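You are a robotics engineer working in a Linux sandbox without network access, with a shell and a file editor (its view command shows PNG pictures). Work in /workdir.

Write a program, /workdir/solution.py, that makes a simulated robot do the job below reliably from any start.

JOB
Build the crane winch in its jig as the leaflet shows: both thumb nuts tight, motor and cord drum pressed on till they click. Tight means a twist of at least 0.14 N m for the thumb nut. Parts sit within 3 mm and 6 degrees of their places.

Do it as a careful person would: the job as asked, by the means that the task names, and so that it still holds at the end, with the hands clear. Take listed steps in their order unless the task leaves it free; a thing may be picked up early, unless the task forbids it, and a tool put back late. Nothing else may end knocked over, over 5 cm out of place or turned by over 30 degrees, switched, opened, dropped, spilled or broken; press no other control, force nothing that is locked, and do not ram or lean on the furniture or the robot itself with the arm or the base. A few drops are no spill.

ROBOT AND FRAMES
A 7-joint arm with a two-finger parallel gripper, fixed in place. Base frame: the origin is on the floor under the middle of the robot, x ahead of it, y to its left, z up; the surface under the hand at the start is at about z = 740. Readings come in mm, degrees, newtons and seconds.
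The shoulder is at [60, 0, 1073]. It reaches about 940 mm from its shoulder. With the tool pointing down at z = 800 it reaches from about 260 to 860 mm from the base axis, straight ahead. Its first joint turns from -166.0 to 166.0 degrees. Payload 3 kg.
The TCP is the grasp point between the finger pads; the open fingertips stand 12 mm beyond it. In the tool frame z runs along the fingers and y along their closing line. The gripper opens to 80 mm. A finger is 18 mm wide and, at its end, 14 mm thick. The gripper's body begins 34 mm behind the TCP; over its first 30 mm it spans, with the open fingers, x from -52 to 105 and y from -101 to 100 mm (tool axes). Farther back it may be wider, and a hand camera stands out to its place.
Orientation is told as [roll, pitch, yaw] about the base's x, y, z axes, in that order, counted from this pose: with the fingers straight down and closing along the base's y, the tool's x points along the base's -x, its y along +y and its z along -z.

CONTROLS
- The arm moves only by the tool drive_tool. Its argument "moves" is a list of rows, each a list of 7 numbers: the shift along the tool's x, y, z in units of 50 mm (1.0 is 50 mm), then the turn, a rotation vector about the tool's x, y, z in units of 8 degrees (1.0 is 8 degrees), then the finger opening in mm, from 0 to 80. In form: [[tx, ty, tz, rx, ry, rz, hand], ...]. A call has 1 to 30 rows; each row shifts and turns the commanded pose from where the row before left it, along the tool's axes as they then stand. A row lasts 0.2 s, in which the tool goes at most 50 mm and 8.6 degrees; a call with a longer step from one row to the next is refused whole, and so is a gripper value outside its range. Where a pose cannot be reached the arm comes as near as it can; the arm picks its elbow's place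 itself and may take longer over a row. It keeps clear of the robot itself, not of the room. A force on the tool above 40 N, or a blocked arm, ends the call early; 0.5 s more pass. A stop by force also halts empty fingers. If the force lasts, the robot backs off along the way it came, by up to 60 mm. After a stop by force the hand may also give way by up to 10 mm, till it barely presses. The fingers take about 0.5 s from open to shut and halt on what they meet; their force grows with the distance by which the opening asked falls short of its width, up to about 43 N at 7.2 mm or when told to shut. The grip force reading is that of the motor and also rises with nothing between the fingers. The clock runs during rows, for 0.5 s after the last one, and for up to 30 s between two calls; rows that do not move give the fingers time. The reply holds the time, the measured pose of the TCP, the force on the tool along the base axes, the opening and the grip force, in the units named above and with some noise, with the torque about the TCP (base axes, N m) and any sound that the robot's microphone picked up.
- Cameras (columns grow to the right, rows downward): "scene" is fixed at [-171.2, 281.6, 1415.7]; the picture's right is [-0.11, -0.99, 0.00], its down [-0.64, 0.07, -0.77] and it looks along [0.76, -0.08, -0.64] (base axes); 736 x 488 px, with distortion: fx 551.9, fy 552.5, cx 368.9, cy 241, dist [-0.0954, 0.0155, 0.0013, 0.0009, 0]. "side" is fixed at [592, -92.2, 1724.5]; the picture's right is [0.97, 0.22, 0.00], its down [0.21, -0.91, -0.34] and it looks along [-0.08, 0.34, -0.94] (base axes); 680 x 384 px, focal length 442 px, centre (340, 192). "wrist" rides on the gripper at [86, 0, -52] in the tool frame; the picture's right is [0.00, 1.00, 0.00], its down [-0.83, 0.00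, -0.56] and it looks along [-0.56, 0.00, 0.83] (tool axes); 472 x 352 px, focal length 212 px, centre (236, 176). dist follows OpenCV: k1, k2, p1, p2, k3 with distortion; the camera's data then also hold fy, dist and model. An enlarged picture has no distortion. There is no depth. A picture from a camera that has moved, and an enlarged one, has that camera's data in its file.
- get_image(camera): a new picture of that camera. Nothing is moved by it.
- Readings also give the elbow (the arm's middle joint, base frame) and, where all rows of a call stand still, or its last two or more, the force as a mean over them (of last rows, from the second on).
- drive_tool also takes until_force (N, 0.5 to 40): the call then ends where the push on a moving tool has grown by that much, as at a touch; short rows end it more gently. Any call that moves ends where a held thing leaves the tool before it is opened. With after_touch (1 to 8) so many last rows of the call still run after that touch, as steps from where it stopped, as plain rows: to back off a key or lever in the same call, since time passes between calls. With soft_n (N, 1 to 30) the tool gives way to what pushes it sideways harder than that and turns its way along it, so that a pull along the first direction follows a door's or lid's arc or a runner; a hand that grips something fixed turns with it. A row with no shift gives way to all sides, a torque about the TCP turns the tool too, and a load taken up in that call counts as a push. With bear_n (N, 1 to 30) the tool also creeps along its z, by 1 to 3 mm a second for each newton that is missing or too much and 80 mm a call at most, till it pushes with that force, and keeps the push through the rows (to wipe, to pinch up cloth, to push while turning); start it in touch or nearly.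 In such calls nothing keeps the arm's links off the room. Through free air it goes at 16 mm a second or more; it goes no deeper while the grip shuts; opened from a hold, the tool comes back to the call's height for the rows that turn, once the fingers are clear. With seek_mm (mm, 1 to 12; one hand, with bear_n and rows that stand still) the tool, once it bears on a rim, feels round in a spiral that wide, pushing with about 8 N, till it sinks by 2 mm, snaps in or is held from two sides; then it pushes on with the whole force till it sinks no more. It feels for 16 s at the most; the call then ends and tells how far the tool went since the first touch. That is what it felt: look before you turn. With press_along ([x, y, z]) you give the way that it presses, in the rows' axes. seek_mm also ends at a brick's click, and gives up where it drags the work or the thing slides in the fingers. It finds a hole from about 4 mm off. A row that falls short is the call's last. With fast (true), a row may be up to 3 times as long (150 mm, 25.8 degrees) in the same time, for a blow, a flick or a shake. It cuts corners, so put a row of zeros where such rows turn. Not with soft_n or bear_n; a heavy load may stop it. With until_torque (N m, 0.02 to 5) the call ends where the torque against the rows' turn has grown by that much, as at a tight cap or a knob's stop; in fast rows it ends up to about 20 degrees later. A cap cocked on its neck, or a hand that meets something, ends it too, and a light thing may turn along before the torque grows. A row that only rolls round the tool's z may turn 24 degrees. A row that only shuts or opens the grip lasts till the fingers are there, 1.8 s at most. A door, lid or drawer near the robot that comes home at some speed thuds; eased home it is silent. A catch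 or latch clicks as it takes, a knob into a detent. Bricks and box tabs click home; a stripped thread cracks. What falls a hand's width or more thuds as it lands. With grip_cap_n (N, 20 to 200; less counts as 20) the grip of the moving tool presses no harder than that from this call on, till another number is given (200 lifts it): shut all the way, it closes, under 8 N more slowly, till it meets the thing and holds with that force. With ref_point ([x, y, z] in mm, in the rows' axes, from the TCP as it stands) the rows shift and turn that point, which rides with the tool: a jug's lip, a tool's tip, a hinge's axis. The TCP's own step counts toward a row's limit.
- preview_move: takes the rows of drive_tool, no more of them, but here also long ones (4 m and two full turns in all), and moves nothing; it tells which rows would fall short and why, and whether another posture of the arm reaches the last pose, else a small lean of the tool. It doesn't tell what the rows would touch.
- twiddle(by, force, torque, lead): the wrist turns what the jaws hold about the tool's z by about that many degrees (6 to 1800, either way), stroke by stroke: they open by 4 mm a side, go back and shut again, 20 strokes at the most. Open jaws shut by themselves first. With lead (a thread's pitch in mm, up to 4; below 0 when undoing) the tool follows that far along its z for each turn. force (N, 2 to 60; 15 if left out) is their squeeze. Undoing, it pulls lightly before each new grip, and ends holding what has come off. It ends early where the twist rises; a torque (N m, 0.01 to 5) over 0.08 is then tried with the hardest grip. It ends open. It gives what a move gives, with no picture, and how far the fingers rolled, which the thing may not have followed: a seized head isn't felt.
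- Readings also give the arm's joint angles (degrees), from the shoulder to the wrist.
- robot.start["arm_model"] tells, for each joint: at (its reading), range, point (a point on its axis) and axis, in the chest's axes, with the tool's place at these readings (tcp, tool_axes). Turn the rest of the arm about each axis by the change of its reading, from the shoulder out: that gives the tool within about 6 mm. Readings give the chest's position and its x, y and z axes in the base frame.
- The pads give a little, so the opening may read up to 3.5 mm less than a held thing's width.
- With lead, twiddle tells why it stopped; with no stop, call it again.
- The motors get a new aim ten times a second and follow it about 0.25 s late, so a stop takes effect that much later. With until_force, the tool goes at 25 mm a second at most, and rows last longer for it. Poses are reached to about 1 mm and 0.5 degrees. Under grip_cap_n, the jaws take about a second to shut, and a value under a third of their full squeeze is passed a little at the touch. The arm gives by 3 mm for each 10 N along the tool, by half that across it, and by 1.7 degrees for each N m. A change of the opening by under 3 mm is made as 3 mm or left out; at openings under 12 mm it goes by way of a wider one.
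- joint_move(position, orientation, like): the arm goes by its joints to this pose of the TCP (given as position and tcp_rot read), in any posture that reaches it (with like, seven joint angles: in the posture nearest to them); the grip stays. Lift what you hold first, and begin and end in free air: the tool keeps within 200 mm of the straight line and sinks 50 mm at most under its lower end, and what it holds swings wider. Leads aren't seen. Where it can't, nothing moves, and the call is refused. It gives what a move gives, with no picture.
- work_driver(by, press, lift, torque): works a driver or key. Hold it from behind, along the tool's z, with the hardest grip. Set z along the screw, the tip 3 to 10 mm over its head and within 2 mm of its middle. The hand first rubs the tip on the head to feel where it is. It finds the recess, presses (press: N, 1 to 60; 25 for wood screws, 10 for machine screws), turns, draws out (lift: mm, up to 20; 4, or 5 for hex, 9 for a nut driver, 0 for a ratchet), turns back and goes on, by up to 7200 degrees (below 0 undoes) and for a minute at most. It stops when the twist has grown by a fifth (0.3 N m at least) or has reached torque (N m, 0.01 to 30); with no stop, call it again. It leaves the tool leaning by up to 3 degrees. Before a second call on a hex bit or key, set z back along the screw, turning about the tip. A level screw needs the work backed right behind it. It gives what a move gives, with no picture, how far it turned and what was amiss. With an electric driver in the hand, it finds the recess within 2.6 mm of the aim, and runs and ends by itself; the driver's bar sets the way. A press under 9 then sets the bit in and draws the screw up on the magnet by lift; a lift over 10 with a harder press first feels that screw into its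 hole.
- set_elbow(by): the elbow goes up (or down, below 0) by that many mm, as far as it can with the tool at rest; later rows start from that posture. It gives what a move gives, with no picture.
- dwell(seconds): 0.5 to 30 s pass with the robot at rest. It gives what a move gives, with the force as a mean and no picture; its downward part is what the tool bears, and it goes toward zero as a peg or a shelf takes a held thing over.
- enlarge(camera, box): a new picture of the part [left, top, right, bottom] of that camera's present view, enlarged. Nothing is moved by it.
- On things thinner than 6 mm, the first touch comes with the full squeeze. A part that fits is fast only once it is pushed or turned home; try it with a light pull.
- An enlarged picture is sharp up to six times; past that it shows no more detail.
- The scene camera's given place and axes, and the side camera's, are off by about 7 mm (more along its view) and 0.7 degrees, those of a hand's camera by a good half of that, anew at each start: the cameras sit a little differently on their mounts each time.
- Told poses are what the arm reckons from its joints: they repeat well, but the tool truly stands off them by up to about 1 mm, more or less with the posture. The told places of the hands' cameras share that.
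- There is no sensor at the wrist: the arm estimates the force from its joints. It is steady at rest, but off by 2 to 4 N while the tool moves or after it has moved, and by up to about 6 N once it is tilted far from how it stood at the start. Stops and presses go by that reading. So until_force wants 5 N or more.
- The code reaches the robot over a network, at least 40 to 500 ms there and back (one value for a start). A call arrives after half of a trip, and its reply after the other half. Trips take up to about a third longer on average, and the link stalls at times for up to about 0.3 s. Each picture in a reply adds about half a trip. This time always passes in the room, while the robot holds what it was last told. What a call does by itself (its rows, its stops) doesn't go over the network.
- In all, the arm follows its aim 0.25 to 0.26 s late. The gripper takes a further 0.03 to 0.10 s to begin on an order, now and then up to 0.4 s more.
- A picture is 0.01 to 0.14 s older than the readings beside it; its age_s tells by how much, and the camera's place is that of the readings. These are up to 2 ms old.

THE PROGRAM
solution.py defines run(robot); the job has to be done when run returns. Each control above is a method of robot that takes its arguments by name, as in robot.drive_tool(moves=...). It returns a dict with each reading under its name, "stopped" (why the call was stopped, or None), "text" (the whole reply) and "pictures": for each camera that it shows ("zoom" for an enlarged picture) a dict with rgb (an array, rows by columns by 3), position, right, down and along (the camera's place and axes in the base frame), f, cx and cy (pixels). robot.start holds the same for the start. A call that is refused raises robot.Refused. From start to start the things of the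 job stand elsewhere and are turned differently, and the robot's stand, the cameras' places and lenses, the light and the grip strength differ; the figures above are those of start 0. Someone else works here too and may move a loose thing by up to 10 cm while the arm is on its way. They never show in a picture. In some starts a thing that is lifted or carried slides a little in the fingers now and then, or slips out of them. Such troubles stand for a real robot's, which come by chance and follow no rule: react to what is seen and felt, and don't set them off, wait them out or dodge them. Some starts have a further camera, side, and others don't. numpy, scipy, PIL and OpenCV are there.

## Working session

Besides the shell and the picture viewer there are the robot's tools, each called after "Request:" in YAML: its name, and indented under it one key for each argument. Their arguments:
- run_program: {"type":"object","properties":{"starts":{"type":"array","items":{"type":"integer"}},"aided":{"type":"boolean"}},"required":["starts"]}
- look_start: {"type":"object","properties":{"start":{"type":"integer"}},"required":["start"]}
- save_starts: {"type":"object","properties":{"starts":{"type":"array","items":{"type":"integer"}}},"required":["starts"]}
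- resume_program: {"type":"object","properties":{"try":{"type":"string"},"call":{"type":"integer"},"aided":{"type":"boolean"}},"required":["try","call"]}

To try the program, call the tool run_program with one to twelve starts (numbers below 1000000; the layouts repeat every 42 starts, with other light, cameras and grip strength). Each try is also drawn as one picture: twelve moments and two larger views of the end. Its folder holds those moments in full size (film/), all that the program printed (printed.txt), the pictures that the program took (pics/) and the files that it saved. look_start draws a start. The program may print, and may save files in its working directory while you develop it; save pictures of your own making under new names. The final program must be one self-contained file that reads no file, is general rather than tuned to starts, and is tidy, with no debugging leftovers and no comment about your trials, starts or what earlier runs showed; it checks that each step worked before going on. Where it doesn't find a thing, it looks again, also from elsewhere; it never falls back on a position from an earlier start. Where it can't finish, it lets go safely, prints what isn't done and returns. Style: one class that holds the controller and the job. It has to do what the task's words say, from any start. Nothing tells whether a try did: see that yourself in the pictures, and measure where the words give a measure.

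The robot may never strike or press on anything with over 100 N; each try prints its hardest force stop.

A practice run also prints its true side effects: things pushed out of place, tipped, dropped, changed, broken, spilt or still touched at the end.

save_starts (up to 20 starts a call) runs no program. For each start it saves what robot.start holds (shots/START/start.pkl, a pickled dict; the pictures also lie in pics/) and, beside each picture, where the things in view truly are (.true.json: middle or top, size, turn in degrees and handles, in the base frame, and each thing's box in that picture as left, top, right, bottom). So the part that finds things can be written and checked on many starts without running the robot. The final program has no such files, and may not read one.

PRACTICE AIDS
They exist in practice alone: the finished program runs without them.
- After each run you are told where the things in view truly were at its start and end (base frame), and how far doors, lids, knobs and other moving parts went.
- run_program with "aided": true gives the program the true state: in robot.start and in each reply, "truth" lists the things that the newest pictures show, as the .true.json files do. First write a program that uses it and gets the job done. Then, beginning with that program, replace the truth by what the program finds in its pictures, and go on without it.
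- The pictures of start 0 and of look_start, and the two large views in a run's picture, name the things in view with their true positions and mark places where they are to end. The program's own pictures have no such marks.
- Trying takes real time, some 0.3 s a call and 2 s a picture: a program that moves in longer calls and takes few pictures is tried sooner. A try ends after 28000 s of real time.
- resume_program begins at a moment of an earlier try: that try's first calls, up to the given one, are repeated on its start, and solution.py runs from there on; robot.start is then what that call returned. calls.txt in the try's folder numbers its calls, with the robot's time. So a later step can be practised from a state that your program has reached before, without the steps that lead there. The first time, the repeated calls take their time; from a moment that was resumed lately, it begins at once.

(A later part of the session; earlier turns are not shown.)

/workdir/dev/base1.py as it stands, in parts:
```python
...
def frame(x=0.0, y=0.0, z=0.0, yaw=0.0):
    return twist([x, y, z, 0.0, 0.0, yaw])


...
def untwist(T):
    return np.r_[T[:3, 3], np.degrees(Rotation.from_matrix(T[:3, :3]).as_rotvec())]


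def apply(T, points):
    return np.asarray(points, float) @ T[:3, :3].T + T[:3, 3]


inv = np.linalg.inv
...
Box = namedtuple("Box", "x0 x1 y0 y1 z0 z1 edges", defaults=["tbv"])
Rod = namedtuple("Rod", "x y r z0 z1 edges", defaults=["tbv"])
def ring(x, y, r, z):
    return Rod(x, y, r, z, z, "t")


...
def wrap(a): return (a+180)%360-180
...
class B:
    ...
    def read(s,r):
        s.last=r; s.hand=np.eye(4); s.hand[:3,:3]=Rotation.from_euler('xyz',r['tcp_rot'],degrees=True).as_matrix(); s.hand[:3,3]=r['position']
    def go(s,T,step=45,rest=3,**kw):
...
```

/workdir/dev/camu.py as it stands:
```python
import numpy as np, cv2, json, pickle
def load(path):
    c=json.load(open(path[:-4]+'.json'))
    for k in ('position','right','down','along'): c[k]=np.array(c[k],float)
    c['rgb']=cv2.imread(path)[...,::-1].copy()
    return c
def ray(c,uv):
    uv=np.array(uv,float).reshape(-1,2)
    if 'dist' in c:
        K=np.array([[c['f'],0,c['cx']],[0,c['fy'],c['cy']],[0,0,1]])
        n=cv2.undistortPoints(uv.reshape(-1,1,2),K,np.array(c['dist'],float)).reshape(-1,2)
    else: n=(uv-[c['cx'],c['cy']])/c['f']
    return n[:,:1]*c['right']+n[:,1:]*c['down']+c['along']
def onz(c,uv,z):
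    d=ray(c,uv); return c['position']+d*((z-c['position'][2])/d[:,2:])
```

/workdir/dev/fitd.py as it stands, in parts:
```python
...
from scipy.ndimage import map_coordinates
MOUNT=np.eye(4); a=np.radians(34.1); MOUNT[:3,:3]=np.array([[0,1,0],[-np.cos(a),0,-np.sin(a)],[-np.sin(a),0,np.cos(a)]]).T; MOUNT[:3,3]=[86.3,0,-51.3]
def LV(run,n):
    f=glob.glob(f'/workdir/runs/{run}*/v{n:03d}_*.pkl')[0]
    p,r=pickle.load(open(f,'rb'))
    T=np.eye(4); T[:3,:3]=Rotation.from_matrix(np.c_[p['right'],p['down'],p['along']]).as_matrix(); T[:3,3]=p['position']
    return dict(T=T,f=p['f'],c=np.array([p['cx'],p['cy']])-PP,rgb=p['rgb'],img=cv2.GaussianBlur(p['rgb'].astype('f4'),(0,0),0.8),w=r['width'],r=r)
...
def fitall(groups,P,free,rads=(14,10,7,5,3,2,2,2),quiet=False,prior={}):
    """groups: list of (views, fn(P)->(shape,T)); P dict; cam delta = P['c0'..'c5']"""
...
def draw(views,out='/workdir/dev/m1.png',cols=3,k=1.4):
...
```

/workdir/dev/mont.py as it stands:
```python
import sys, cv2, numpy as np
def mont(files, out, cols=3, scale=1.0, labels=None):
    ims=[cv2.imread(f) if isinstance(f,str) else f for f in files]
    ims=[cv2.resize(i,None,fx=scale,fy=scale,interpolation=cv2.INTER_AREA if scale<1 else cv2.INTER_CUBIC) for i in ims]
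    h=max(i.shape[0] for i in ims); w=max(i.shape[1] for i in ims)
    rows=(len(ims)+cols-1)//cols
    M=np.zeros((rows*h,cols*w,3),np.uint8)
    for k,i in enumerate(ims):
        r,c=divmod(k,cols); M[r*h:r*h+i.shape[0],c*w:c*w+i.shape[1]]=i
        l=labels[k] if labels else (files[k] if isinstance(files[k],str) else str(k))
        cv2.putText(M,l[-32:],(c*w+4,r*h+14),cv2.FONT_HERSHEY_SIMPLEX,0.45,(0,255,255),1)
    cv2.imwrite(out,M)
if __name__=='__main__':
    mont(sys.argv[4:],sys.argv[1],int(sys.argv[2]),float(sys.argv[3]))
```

```bash
cd /workdir/dev; sed -i 's/a=np.radians(34.1)/a=np.radians(34.22)/; s/\[86.3,0,-51.3\]/[86.38,0,-51.0]/' fitd.py; cat > models_dev.py <<'EOF'
from fitd import *
EOF
sed -n '/^def jig/,/return/p' f1.py >> models_dev.py; sed -n '/^def case/,/return/p;/^def bridge/,/return/p' f2.py >> models_dev.py
cat > f3.py <<'EOF'
from models_dev import *
import fitd
P=pickle.load(open('P2.pkl','rb'))
Ms=[]
for n in range(1,48):
    v=LV('007',n); r=v['r']; H=np.eye(4); H[:3,:3]=Rotation.from_euler('xyz',r['tcp_rot'],degrees=True).as_matrix()@np.diag([-1,1,-1]); H[:3,3]=r['position']
    Ms.append(untwist(inv(MOUNT)@inv(H)@v['T']))
print(np.round(np.median(Ms,0),2),np.round(np.std(Ms,0),2))
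jv=[LV('007',n) for n in range(20,34)]
C=['c0','c1','c2','c3','c4','c5']
P=fitall([(jv,jig)],P,['jx','jy','jz','ja']+C,rads=(10,7,5,3))
P=fitall([(jv,jig)],P,['jx','jy','jz','ja']+C+'L W h yi yo xa xb xi xo ya yb yc'.split(),rads=(5,3,3,2,2))
for i in range(0,14,2):
    Q=fitall([(jv[i:i+2],jig)],P,['jx','jy','jz','ja'],rads=(3,2,2),quiet=True); print([round(Q[k]-P[k],2) for k in ('jx','jy','jz','ja')])
cv=[LV('007',n) for n in range(12,20)]
P.update(cz=P['jz']-10+0.,ch=13,bh=12,ph=33,sh=45)
P=fitall([(cv,case)],P,['cx','cy','cz','ca'],rads=(10,7,5))
P=fitall([(cv,case)],P,'cx cy ca cz cL cW ch ct cf tabx taby tabz b0 b1 b2 br bh hr px pr ph sr sh'.split(),rads=(7,5,5,3,3,2,2))
P.update(bL=76,bW=17,bt=3,ra=-26,rb=10,ri=14.5,rh=12,m=-40,ma=10.8,mb=8,mt=2,mh=13,bpx=67,bpr=3,h0=-20,h1=4,h2=30,bhr=2.4,mr=4,bz=P['cz'])
bv=[LV('007',n) for n in range(1,12)]
P=fitall([(bv,bridge)],P,['bx','by','bz','ba'],rads=(10,7,5))
P=fitall([(bv,bridge)],P,'bx by ba bz bL bW bt ra rb ri rh m ma mb mt mh bpx bpr h0 h1 h2 bhr mr'.split(),rads=(5,4,3,3,2,2))
pickle.dump(P,open('P3.pkl','wb'))
draw([bv[i] for i in (0,3,5,8,9)]+[cv[i] for i in (0,3,4)],cols=4,k=1)
EOF
python3 f3.py
```

```text
[ 0.06  0.14  0.32  0.04 -0.   -0.  ] [0.28 0.24 0.19 0.03 0.02 0.03]
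jx=329.96(0.02) jy=517.47(0.01) jz=747.86(0.05) ja=0.06(0.04) c0=1.84(0.08) c1=-1.87(0.06) c2=4.75(0.04) c3=0.14(0.02) c4=-0.04(0.03) c5=-0.20(0.03)
median px [1.14, 0.36, 0.43, 0.47, 0.28, 1.11, 0.53, 0.6, 0.76, 0.54, 0.64, 0.23, 0.45, 0.73]
jx=329.89(0.01) jy=517.49(0.01) jz=748.36(0.05) ja=-0.07(0.04) c0=2.09(0.08) c1=-1.90(0.06) c2=4.57(0.14) c3=0.10(0.02) c4=-0.14(0.03) c5=-0.10(0.03) L=99.72(0.09) W=45.79(0.05) h=6.88(0.04) yi=28.66(0.03) yo=34.10(0.04) xa=56.26(0.05) xb=72.27(0.07) xi=76.85(0.07) xo=82.33(0.07) ya=8.07(0.03) yb=24.02(0.04) yc=20.02(0.04)
median px [0.29, 0.2, 0.19, 0.31, 0.28, 0.16, 0.25, 0.3, 0.67, 0.27, 0.72, 0.3, 0.34, 0.34]
[np.float64(-0.03), np.float64(0.0), np.float64(-0.02), np.float64(-0.01)]
[np.float64(-0.05), np.float64(-0.0), np.float64(-0.06), np.float64(0.0)]
[np.float64(0.0), np.float64(0.04), np.float64(0.15), np.float64(0.01)]
[np.float64(0.03), np.float64(-0.0), np.float64(0.06), np.float64(0.01)]
[np.float64(0.17), np.float64(0.12), np.float64(-0.29), np.float64(0.01)]
[np.float64(0.16), np.float64(0.01), np.float64(-0.12), np.float64(0.01)]
[np.float64(0.04), np.float64(-0.1), np.float64(-0.07), np.float64(0.01)]
cx=89.15(0.01) cy=535.14(0.01) cz=738.67(0.01) ca=-26.92(0.01)
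median px [0.56, 0.63, 0.59, 0.87, 0.67, 0.62, 0.79, 0.83]
cx=89.21(0.01) cy=535.18(0.01) ca=-26.92(0.01) cz=739.10(0.07) cL=76.24(0.02) cW=28.06(0.02) ch=12.37(0.07) ct=2.58(0.02) cf=2.77(0.07) tabx=86.07(0.09) taby=6.52(0.09) tabz=3.67(0.12) b0=-20.08(0.04) b1=3.98(0.03) b2=30.08(0.03) br=5.81(0.02) bh=11.10(0.07) hr=2.02(0.03) px=67.13(0.02) pr=5.58(0.02) ph=32.05(0.12) sr=2.55(0.02) sh=45.15(0.12)
median px [0.35, 0.28, 0.24, 0.37, 0.46, 0.34, 0.7, 0.82]
bx=91.13(0.01) by=356.35(0.01) bz=739.24(0.01) ba=17.40(0.01)
median px [0.7, 0.67, 0.91, 0.9, 0.89, 1.2, 1.15, 0.77, 1.5, 1.51, 1.32]
bx=91.18(0.02) by=356.46(0.01) ba=17.33(0.01) bz=738.94(0.05) bL=76.17(0.03) bW=17.18(0.01) bt=3.00(0.05) ra=-25.92(0.03) rb=9.93(0.04) ri=14.64(0.01) rh=12.27(0.05) m=-40.60(0.02) ma=10.72(0.02) mb=8.17(0.01) mt=1.76(0.02) mh=12.98(0.05) bpx=67.12(0.03) bpr=2.81(0.02) h0=-19.95(0.05) h1=4.14(0.05) h2=30.15(0.05) bhr=2.26(0.02) mr=4.12(0.02)
median px [0.81, 0.68, 0.28, 0.32, 0.3, 0.56, 0.54, 0.69, 0.9, 0.92, 1.63]
```

View /workdir/dev/m1.png

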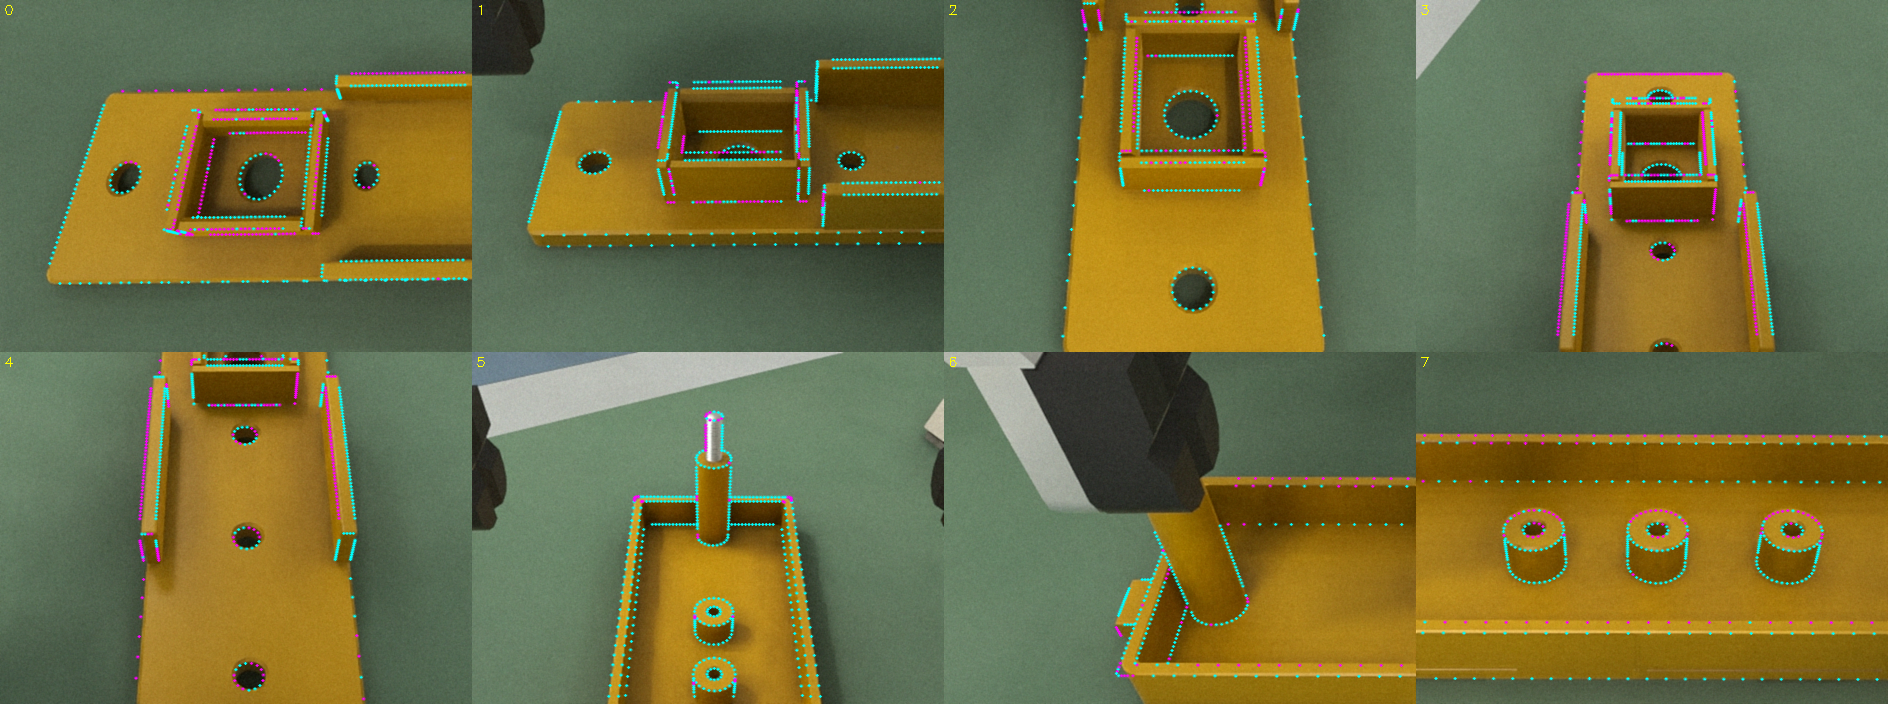

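```bash
cd /workdir/dev
cat >> models_dev.py <<'EOF'
def drum(P): return [Rod(0,0,P['dr'],0,P['d1']),Rod(0,0,P['dc'],P['d1'],P['d2'],'vb'),Rod(0,0,P['dr'],P['d2'],P['d3']),ring(0,0,P['dk'],P['d3']),Rod(0,0,P['dt'],P['d3'],P['d4'],'t')],frame(P['dx'],P['dy'],P['dz'])
def spacer(P): return [Rod(0,0,P['spr'],0,P['sph']),ring(0,0,P['sphr'],P['sph'])],frame(P['spx'],P['spy'],P['spz'])
def nut(P): return [Rod(0,0,P['nc'],0,P['n1'],'vb'),Rod(0,0,P['nr'],P['n1'],P['n2']),ring(0,0,P['nh'],P['n2'])],frame(P['nx'],P['ny'],P['nz'])
def tray(P):
    s=[Box(-P['tL'],P['tL'],-P['tW'],P['tW'],0,P['tH'],'tb')]
    H=P['tH']
    for k in 'wrg':
        s+=[Rod(P[k+'x'],P['gy'],P[k+'R'],P[k+'0'],P[k+'1'],'tb'),Rod(P[k+'x'],P['gy'],P['hub'],H,P['gt'],'tv'),ring(P[k+'x'],P['gy'],2.2,P['gt'])]
    for k,top in (('s0','lt'),('s1','st'),('s2','st')):
        s+=[Rod(P[k],P['sy'],P['sbr'],H,P['sbh']),Rod(P[k],P['sy'],P['shr'],P['sbh'],P[top]-1,'v'),ring(P[k],P['sy'],1.2,P[top])]
    s+=[Rod(P['mx'],P['sy'],P['mbr'],H,P['mbh'])]
    s+=[Box(P['mx']-P['mA'],P['mx']+P['mA'],P['sy']-P['mB'],P['sy']+P['mB'],P['mbh'],P['mT'],'tv'),Rod(P['mx'],P['sy'],P['mk'],P['mT'],P['mT2'],'t'),ring(P['mx'],P['sy'],1,P['mT3'])]
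    return s,frame(P['tx'],P['ty'],P['tz'],P['ta'])
EOF
cat > f4.py <<'EOF'
from models_dev import *
P=pickle.load(open('P3.pkl','rb'))
for n in range(40,48): print(LV('007',n)['T'][:3,3],end=' ')
r=LV('007',40)['r']; print(r['position'],r['tcp_rot'])
P.update(dr=15,d1=3,dc=11.5,d2=17,d3=20,dk=7,dt=5,d4=24,dx=303,dy=378,dz=739,spr=7,sph=8,sphr=2.5,spx=261,spy=286,spz=739,nc=6,n1=4,nr=9.7,n2=14,nh=2.6,nx=387,ny=294,nz=739)
dv=[LV('007',n) for n in (34,35)]+[LV('004',n) for n in (13,14)]
sv=[LV('007',n) for n in (36,37)]+[LV('004',n) for n in (15,16)]
nv=[LV('007',n) for n in (38,39)]+[LV('004',n) for n in (17,18)]
for vs,fn,a,b in ((dv,drum,'dx dy','dr d1 dc d2 d3 dk dt d4'),(sv,spacer,'spx spy','spr sph sphr'),(nv,nut,'nx ny','nc n1 nr n2 nh')):
    P=fitall([(vs,fn)],P,a.split(),rads=(20,14,10,7))
    P=fitall([(vs,fn)],P,(a+' '+b).split(),rads=(14,10,7,5,4,3))
P.update(tL=100,tW=48,tH=6,wx=-65,rx=0,gx=65,gy=-20,wR=17,rR=19,gR=17,w0=20,w1=25.5,r0=7,r1=12,g0=14,g1=19,hub=4.5,gt=26,s0=-75,s1=-30,s2=15,sy=30,sbr=5.5,sbh=16,shr=2,lt=64,st=41,mx=68,mbr=10,mbh=16,mA=6.7,mB=7.5,mT=42,mk=5,mT2=44,mT3=45,tx=573,ty=575,tz=739,ta=12)
tv=[LV('007',n) for n in range(40,48)]+[LV('004',n) for n in range(19,34)]+[LV('005',n) for n in (7,8,9,10,11,12,13,14,15)]
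P=fitall([(tv,tray)],P,'tx ty ta'.split(),rads=(14,10,7))
P=fitall([(tv,tray)],P,'tx ty ta wx rx gx gy s0 s1 s2 sy mx w0 w1 r0 r1 g0 g1 gt sbh lt st mbh mT mT2 mT3'.split(),rads=(14,10,7,7))
P=fitall([(tv,tray)],P,'tx ty ta wx rx gx gy s0 s1 s2 sy mx w0 w1 r0 r1 g0 g1 gt sbh lt st mbh mT mT2 mT3 tL tW tH wR rR gR hub sbr shr mbr mA mB mk'.split(),rads=(7,5,4,3,3))
pickle.dump(P,open('P4.pkl','wb'))
draw([dv[1],sv[1],nv[1],tv[0],tv[1],tv[2],tv[3],tv[5],tv[7],tv[10],tv[15],tv[-1]],cols=4,k=1)
EOF
python3 f4.py
```

```text
[609.8 451.9 879.3] [609.8 452.  879.3] [609.8 452.  879.3] [609.8 452.  879.3] [609.8 452.  879.3] [609.8 452.  879.3] [609.8 452.  879.3] [609.8 452.  879.2] [591.9, 536.1, 828.9] [0.1, -0.1, 102.0]
dx=303.24(0.01) dy=378.52(0.01)
median px [2.32, 2.37, 0.99, 2.42]
dx=303.27(0.01) dy=378.43(0.01) dr=15.03(0.01) d1=2.48(0.02) dc=10.68(0.03) d2=16.14(0.03) d3=19.37(0.02) dk=7.14(0.02) dt=5.02(0.02) d4=23.43(0.04)
median px [1.19, 1.03, 0.49, 1.01]
spx=261.09(0.01) spy=285.93(0.01)
median px [2.62, 3.04, 1.41, 2.31]
spx=261.19(0.01) spy=285.86(0.01) spr=7.01(0.01) sph=7.51(0.02) sphr=2.25(0.01)
median px [1.18, 1.27, 0.18, 1.31]
nx=387.20(0.01) ny=294.62(0.01)
median px [2.59, 1.97, 1.92, 2.52]
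nx=387.00(0.01) ny=294.77(0.01) nc=6.43(0.04) n1=4.61(0.04) nr=9.85(0.01) n2=13.37(0.02) nh=2.85(0.01)
median px [0.97, 0.91, 1.14, 0.96]
tx=573.14(0.00) ty=575.44(0.00) ta=11.84(0.00)
median px [1.23, 2.24, 1.95, 2.03, 2.08, 1.6, 1.29, 2.41, 1.03, 1.04, 1.94, 1.96, 2.32, 1.42, 1.65, 2.16, 1.37, 2.26, 1.82, 1.73, 1.19, 1.35, 1.53, 1.9, 1.16, 2.21, 1.58, 1.73, 1.66, 2.41, 1.69, 1.54]Traceback (most recent call last):
  File "/workdir/dev/f4.py", line 15, in <module>
    P=fitall([(tv,tray)],P,'tx ty ta wx rx gx gy s0 s1 s2 sy mx w0 w1 r0 r1 g0 g1 gt sbh lt st mbh mT mT2 mT3'.split(),rads=(14,10,7,7))
  File "/workdir/dev/fitd.py", line 61, in fitall
    J[:,j]=((proj(v,C2,apply(T2,p2[ok]))-uv[ok])*n[ok]).sum(1)/1e-4
                                ~~^^^^
IndexError: boolean index did not match indexed array along axis 0; size of axis is 2050 but size of corresponding boolean axis is 2054
```

View /workdir/dev/m1.png

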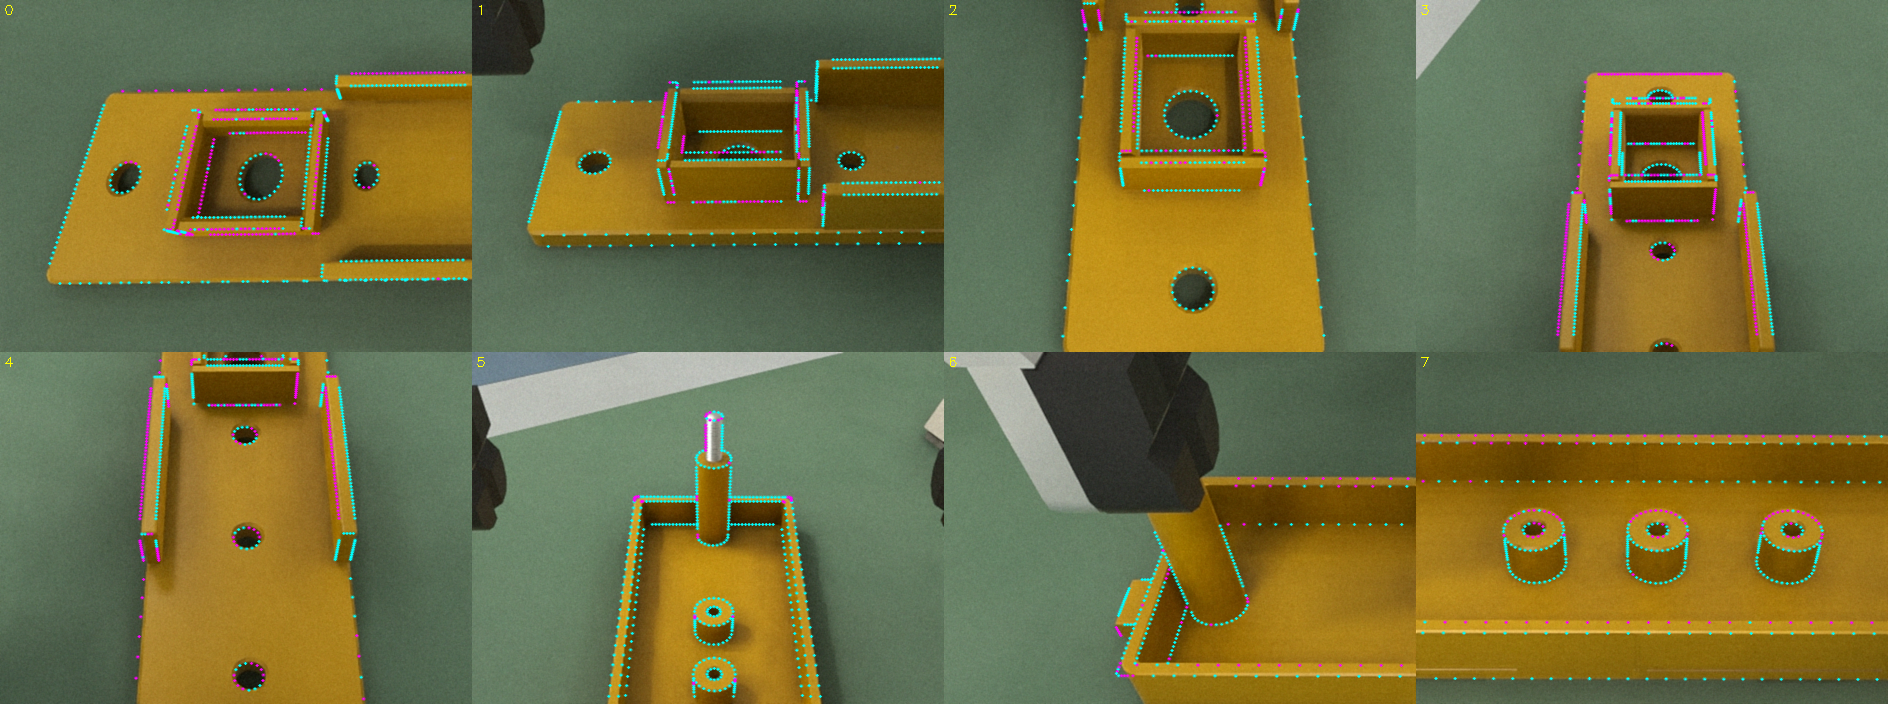

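```bash
cd /workdir/dev; sed -i 's/1e-4/1e-7/g' fitd.py; sed -i "s/Rod(P\['mx'\],P\['sy'\]/Rod(P['mx'],P['my']/g; s/P\['sy'\]-P\['mB'\],P\['sy'\]+P\['mB'\]/P['my']-P['mB'],P['my']+P['mB']/; s/ring(P\['mx'\],P\['sy'\]/ring(P['mx'],P['my']/" models_dev.py; sed -i "s/mx=68,/mx=68,my=28,/; s/sy mx/sy mx my/g; /^for n in range(40,48)/d; /^r=LV/d" f4.py; python3 f4.py | grep -v median
```

```text
dx=303.24(0.01) dy=378.52(0.01)
dx=303.27(0.01) dy=378.42(0.01) dr=15.03(0.01) d1=2.48(0.02) dc=10.68(0.03) d2=16.15(0.03) d3=19.40(0.02) dk=7.15(0.02) dt=5.02(0.02) d4=23.43(0.04)
spx=261.09(0.01) spy=285.93(0.01)
spx=261.19(0.01) spy=285.86(0.01) spr=7.01(0.01) sph=7.51(0.02) sphr=2.25(0.01)
nx=387.20(0.01) ny=294.62(0.01)
nx=387.00(0.01) ny=294.76(0.01) nc=6.45(0.04) n1=4.59(0.04) nr=9.85(0.01) n2=13.38(0.02) nh=2.85(0.01)
tx=573.16(0.00) ty=575.33(0.00) ta=11.74(0.00)
tx=572.42(0.02) ty=575.15(0.01) ta=12.03(0.01) wx=-63.88(0.02) rx=0.87(0.02) gx=65.89(0.02) gy=-19.84(0.02) s0=-74.29(0.02) s1=-29.21(0.02) s2=15.86(0.02) sy=30.47(0.01) mx=69.05(0.02) my=27.57(0.02) w0=19.37(0.03) w1=25.34(0.02) r0=7.27(0.04) r1=13.07(0.02) g0=13.11(0.03) g1=19.08(0.02) gt=25.12(0.02) sbh=15.63(0.01) lt=63.35(0.02) st=40.48(0.02) mbh=15.96(0.02) mT=40.87(0.02) mT2=43.32(0.02) mT3=44.39(0.02)
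tx=573.31(0.02) ty=575.41(0.02) ta=12.06(0.01) wx=-65.22(0.02) rx=-0.04(0.02) gx=65.06(0.03) gy=-19.81(0.02) s0=-75.25(0.02) s1=-30.13(0.02) s2=15.00(0.02) sy=30.52(0.02) mx=68.10(0.02) my=27.39(0.02) w0=19.61(0.04) w1=24.94(0.02) r0=6.98(0.05) r1=13.00(0.02) g0=12.98(0.04) g1=18.98(0.02) gt=24.98(0.02) sbh=15.80(0.02) lt=63.38(0.04) st=40.46(0.03) mbh=15.86(0.02) mT=41.09(0.02) mT2=43.31(0.02) mT3=44.43(0.03) tL=99.54(0.02) tW=47.68(0.02) tH=5.40(0.02) wR=17.47(0.01) rR=19.01(0.02) gR=17.03(0.02) hub=4.48(0.01) sbr=5.87(0.01) shr=1.98(0.01) mbr=9.78(0.01) mA=6.68(0.01) mB=7.60(0.01) mk=4.93(0.02)
```

View /workdir/dev/m1.png

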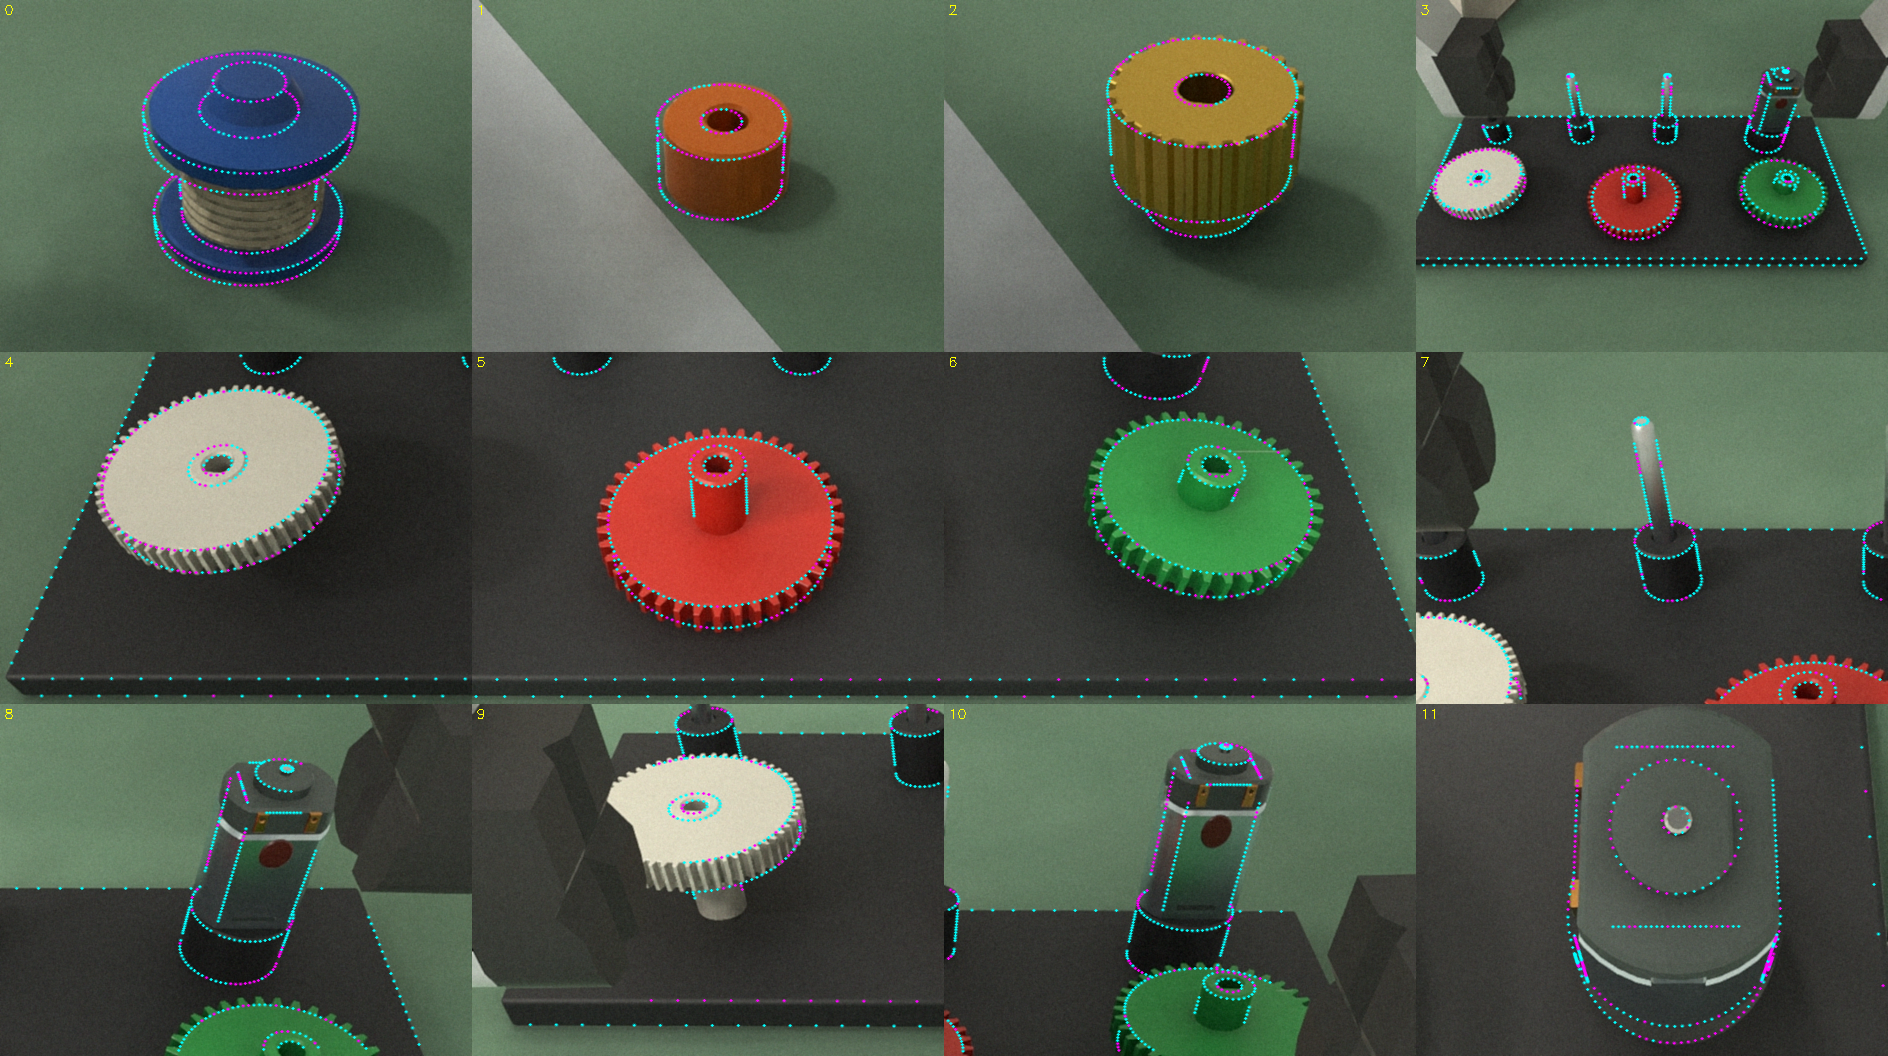

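```bash
cd /workdir/dev
cat > col.py <<'EOF'
from camu import *
import glob
def P(c,X):
    d=np.atleast_2d(X)-c['position']; n=np.c_[d@c['right'],d@c['down'],d@c['along']]
    K=np.array([[c['f'],0,c['cx']],[0,c.get('fy',c['f']),c['cy']],[0,0,1]])
    return cv2.projectPoints(n,np.zeros(3),np.zeros(3),K,np.array(c.get('dist',[0]*5),float))[0].reshape(-1,2)
S={}
for s in range(20):
    st=pickle.load(open(f'../shots/{s}/start.pkl','rb'))
    for cam,c in st['pictures'].items():
        L=np.log(cv2.GaussianBlur(c['rgb'].astype('f4'),(0,0),0.7)+4); u=L[...,0]-L[...,1]; v=L[...,2]-L[...,1]
        m=(u<-0.12)&(v<-0.08)&(u>-0.7)
        mu,mv,ml=np.median(u[m]),np.median(v[m]),np.median(L[...,1][m])
        S.setdefault('mat '+cam,[]).append((mu,mv,ml))
        for t in json.load(open(f'../shots/{s}/pics/000_{cam}.true.json'))['things']:
            if 'box' not in t: continue
            l,tp,r,b=t['box']
            if min(r-l,b-tp)<6: continue
            uu=u[tp:b,l:r]-mu; vv=v[tp:b,l:r]-mv; ll=L[tp:b,l:r,1]-ml
            d=np.hypot(uu,vv); k=d>=np.percentile(d,75)
            S.setdefault(t['name'],[]).append((np.median(uu[k]),np.median(vv[k]),np.median(ll[k])))
for k,a in S.items():
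    a=np.array(a); print(k,len(a),[np.round(np.percentile(a[:,i],[3,50,97]),2).tolist() for i in range(3)])
EOF
python3 col.py
python3 - <<'EOF'
import sys; sys.path.insert(0,'/workdir/dev')
from camu import *; from mont import mont
ims=[]
for s in range(20):
    c=pickle.load(open(f'/workdir/shots/{s}/start.pkl','rb'))['pictures']['scene']
    x,y=np.meshgrid(np.arange(-300,1300,4.),np.arange(1000,-800,-4.))
    d=np.c_[x.ravel(),y.ravel(),np.full(x.size,742)]-c['position']; n=np.c_[d@c['right'],d@c['down'],d@c['along']]
    bad=(n[:,2]<50)|(np.hypot(n[:,0],n[:,1])>1.2*n[:,2])
    K=np.array([[c['f'],0,c['cx']],[0,c['fy'],c['cy']],[0,0,1]])
    uv=cv2.projectPoints(n,np.zeros(3),np.zeros(3),K,c['dist'])[0].reshape(-1,2); uv[bad]=-9
    im=cv2.remap(c['rgb'][...,::-1].copy(),uv.reshape(*x.shape,2).astype('f4'),None,cv2.INTER_LINEAR)
    cv2.circle(im,(90,250),4,(0,0,255),-1); cv2.circle(im,(90,250),200,(0,0,255),1)
    ims.append(im)
mont(ims,'/workdir/dev/m1.png',5,0.9)
EOF
```

```text
mat scene 20 [[-0.26, -0.22, -0.18], [-0.26, -0.19, -0.15], [4.51, 4.7, 4.83]]
winch case 54 [[0.5, 0.52, 0.54], [-1.9, -1.45, -0.96], [-0.28, 0.02, 0.19]]
red gear 58 [[1.3, 1.43, 1.54], [-0.02, 0.01, 0.04], [-1.44, -1.02, -0.85]]
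green gear 58 [[-0.81, -0.71, -0.53], [-0.54, -0.5, -0.4], [-0.57, -0.12, 0.02]]
white gear 59 [[0.24, 0.25, 0.29], [0.1, 0.11, 0.13], [-1.04, 0.24, 0.52]]
bridge plate 54 [[0.45, 0.49, 0.52], [-1.51, -1.22, -0.76], [-0.1, 0.18, 0.36]]
spacer 44 [[0.7, 0.81, 0.88], [-0.75, -0.59, -0.24], [-0.6, -0.31, -0.06]]
thumb nut 115 [[0.35, 0.42, 0.44], [-0.87, -0.66, -0.51], [-0.6, -0.08, 0.48]]
winch motor 55 [[0.12, 0.18, 0.22], [0.12, 0.16, 0.2], [-1.14, -0.84, -0.11]]
cord drum 60 [[-0.37, -0.29, -0.21], [0.68, 0.73, 0.76], [-0.51, -0.42, -0.33]]
mat wrist 20 [[-0.27, -0.23, -0.17], [-0.24, -0.19, -0.12], [4.55, 4.69, 4.87]]
mat side 20 [[-0.25, -0.21, -0.17], [-0.25, -0.2, -0.13], [4.53, 4.68, 4.83]]
gear stand 18 [[0.22, 0.23, 0.29], [0.1, 0.17, 0.18], [-1.27, -1.07, -0.91]]
leaflet 12 [[0.25, 0.26, 0.33], [-0.09, 0.09, 0.13], [0.03, 0.2, 0.36]]
long shaft 11 [[0.08, 0.13, 0.21], [0.05, 0.12, 0.17], [-1.07, -0.83, -0.06]]
centre column 8 [[0.11, 0.41, 0.68], [-0.44, -0.13, 0.2], [-0.3, 0.01, 0.22]]
collar 6 [[0.07, 0.26, 0.27], [0.02, 0.05, 0.27], [0.02, 0.27, 0.45]]
short shaft 4 [[0.21, 0.23, 0.27], [0.16, 0.17, 0.19], [-1.17, -0.94, -0.86]]
top knob 5 [[0.47, 0.48, 0.49], [-0.82, -0.82, -0.79], [-0.33, 0.02, 0.03]]
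crown gear 1 [[0.22, 0.22, 0.22], [0.15, 0.15, 0.15], [0.09, 0.09, 0.09]]
```

View /workdir/dev/m1.png

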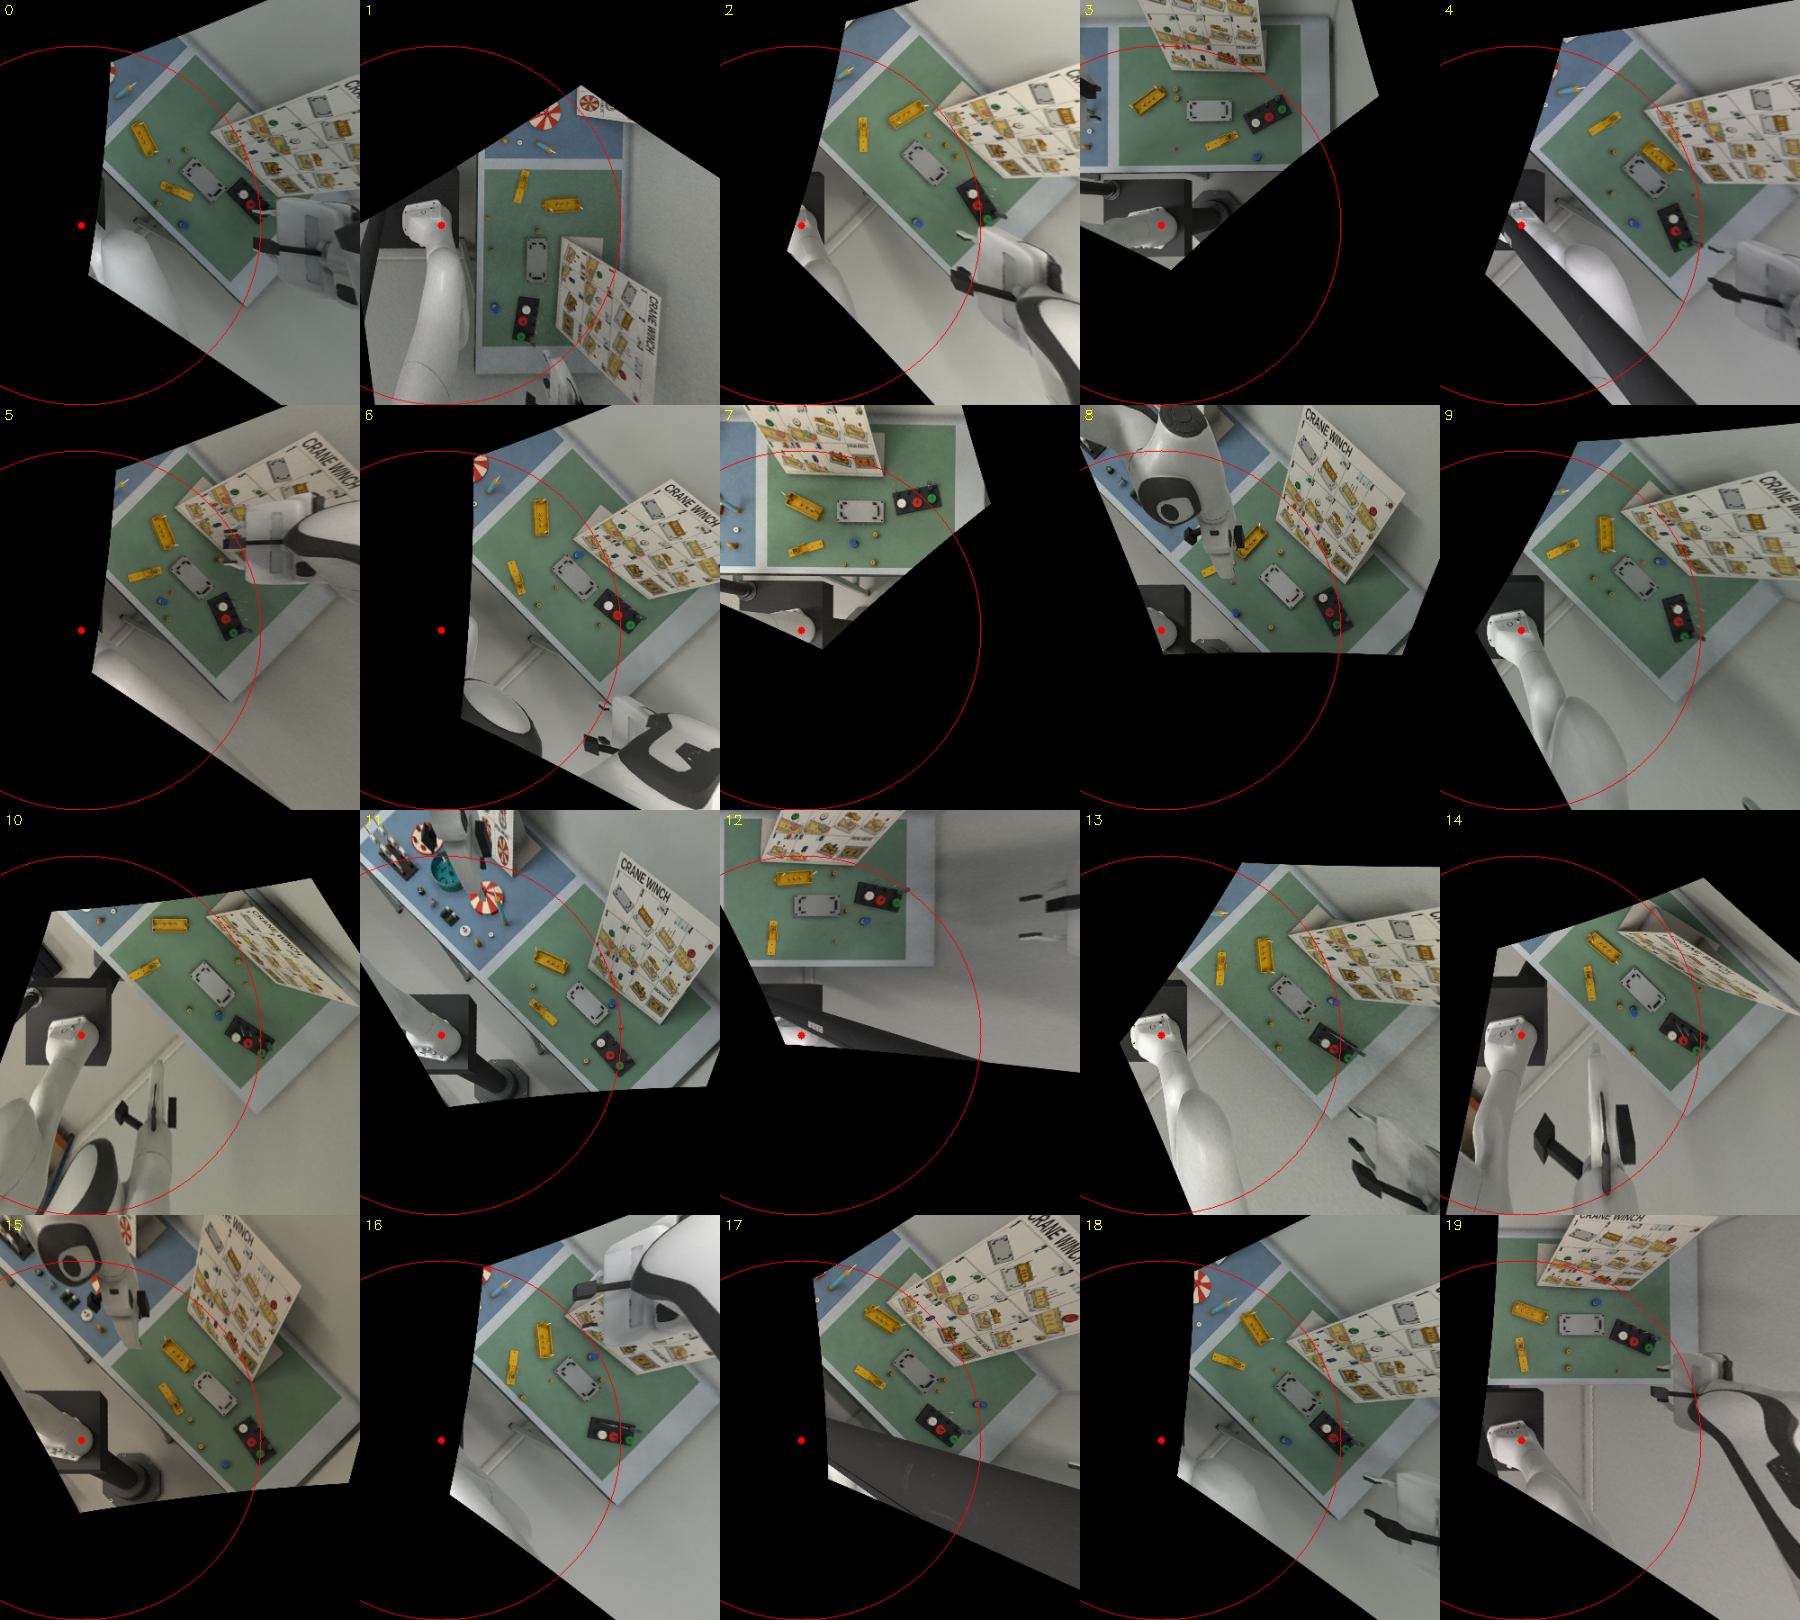

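```bash
cd /workdir
cat dev/base1.py > solution.py; cat >> solution.py <<'EOF'
def run(robot):
    b=B(robot)
    c=robot.start['pictures']['scene']
    L=np.log(cv2.GaussianBlur(c['rgb'].astype('f4'),(0,0),1)+4); u=L[...,0]-L[...,1]; v=L[...,2]-L[...,1]
    m=(abs(u+.22)<.1)&(abs(v+.19)<.1)
    yy,xx=np.nonzero(m); d=((xx-c['cx'])/c['f'])[:,None]*c['right']+((yy-c['cy'])/c['f'])[:,None]*c['down']+c['along']
    P=c['position']+d*((740-c['position'][2])/d[:,2:]); ctr=np.median(P,0)
    a=np.degrees(np.arctan2(ctr[1],ctr[0]-60)); print(ctr,a)
    def snap(name):
        r=robot.get_image(camera='wrist'); b.n+=1
        pickle.dump((r['pictures']['wrist'],b.last),open(f'v{b.n:03d}_{name}.pkl','wb'))
        return r
    b.go(frame(60,0,0,a)@frame(400,0,1020)); r=snap('o')
    ty=[t for t in robot.start['truth'] if t['name']=='white gear'][0]['yaw']+180
    jy=min((0,-45,-90),key=lambda y:abs(wrap(y+68-a)))
    J=frame(ctr[0],ctr[1],0,jy)
    for x in (-190,190):
        b.go(J@frame(x,-150,1000,90)); r=snap('o')
    print(r['text'])
    H=b.hand
    for i in range(2):
        b.read(robot.dwell(seconds=0.5)); p=robot.get_image(camera='wrist')['pictures']['wrist']
        print(np.round(b.hand[:3,3]-H[:3,3],2),np.round(apply(inv(b.hand),p['position']),2))
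EOF
```

```text
(no output)
```

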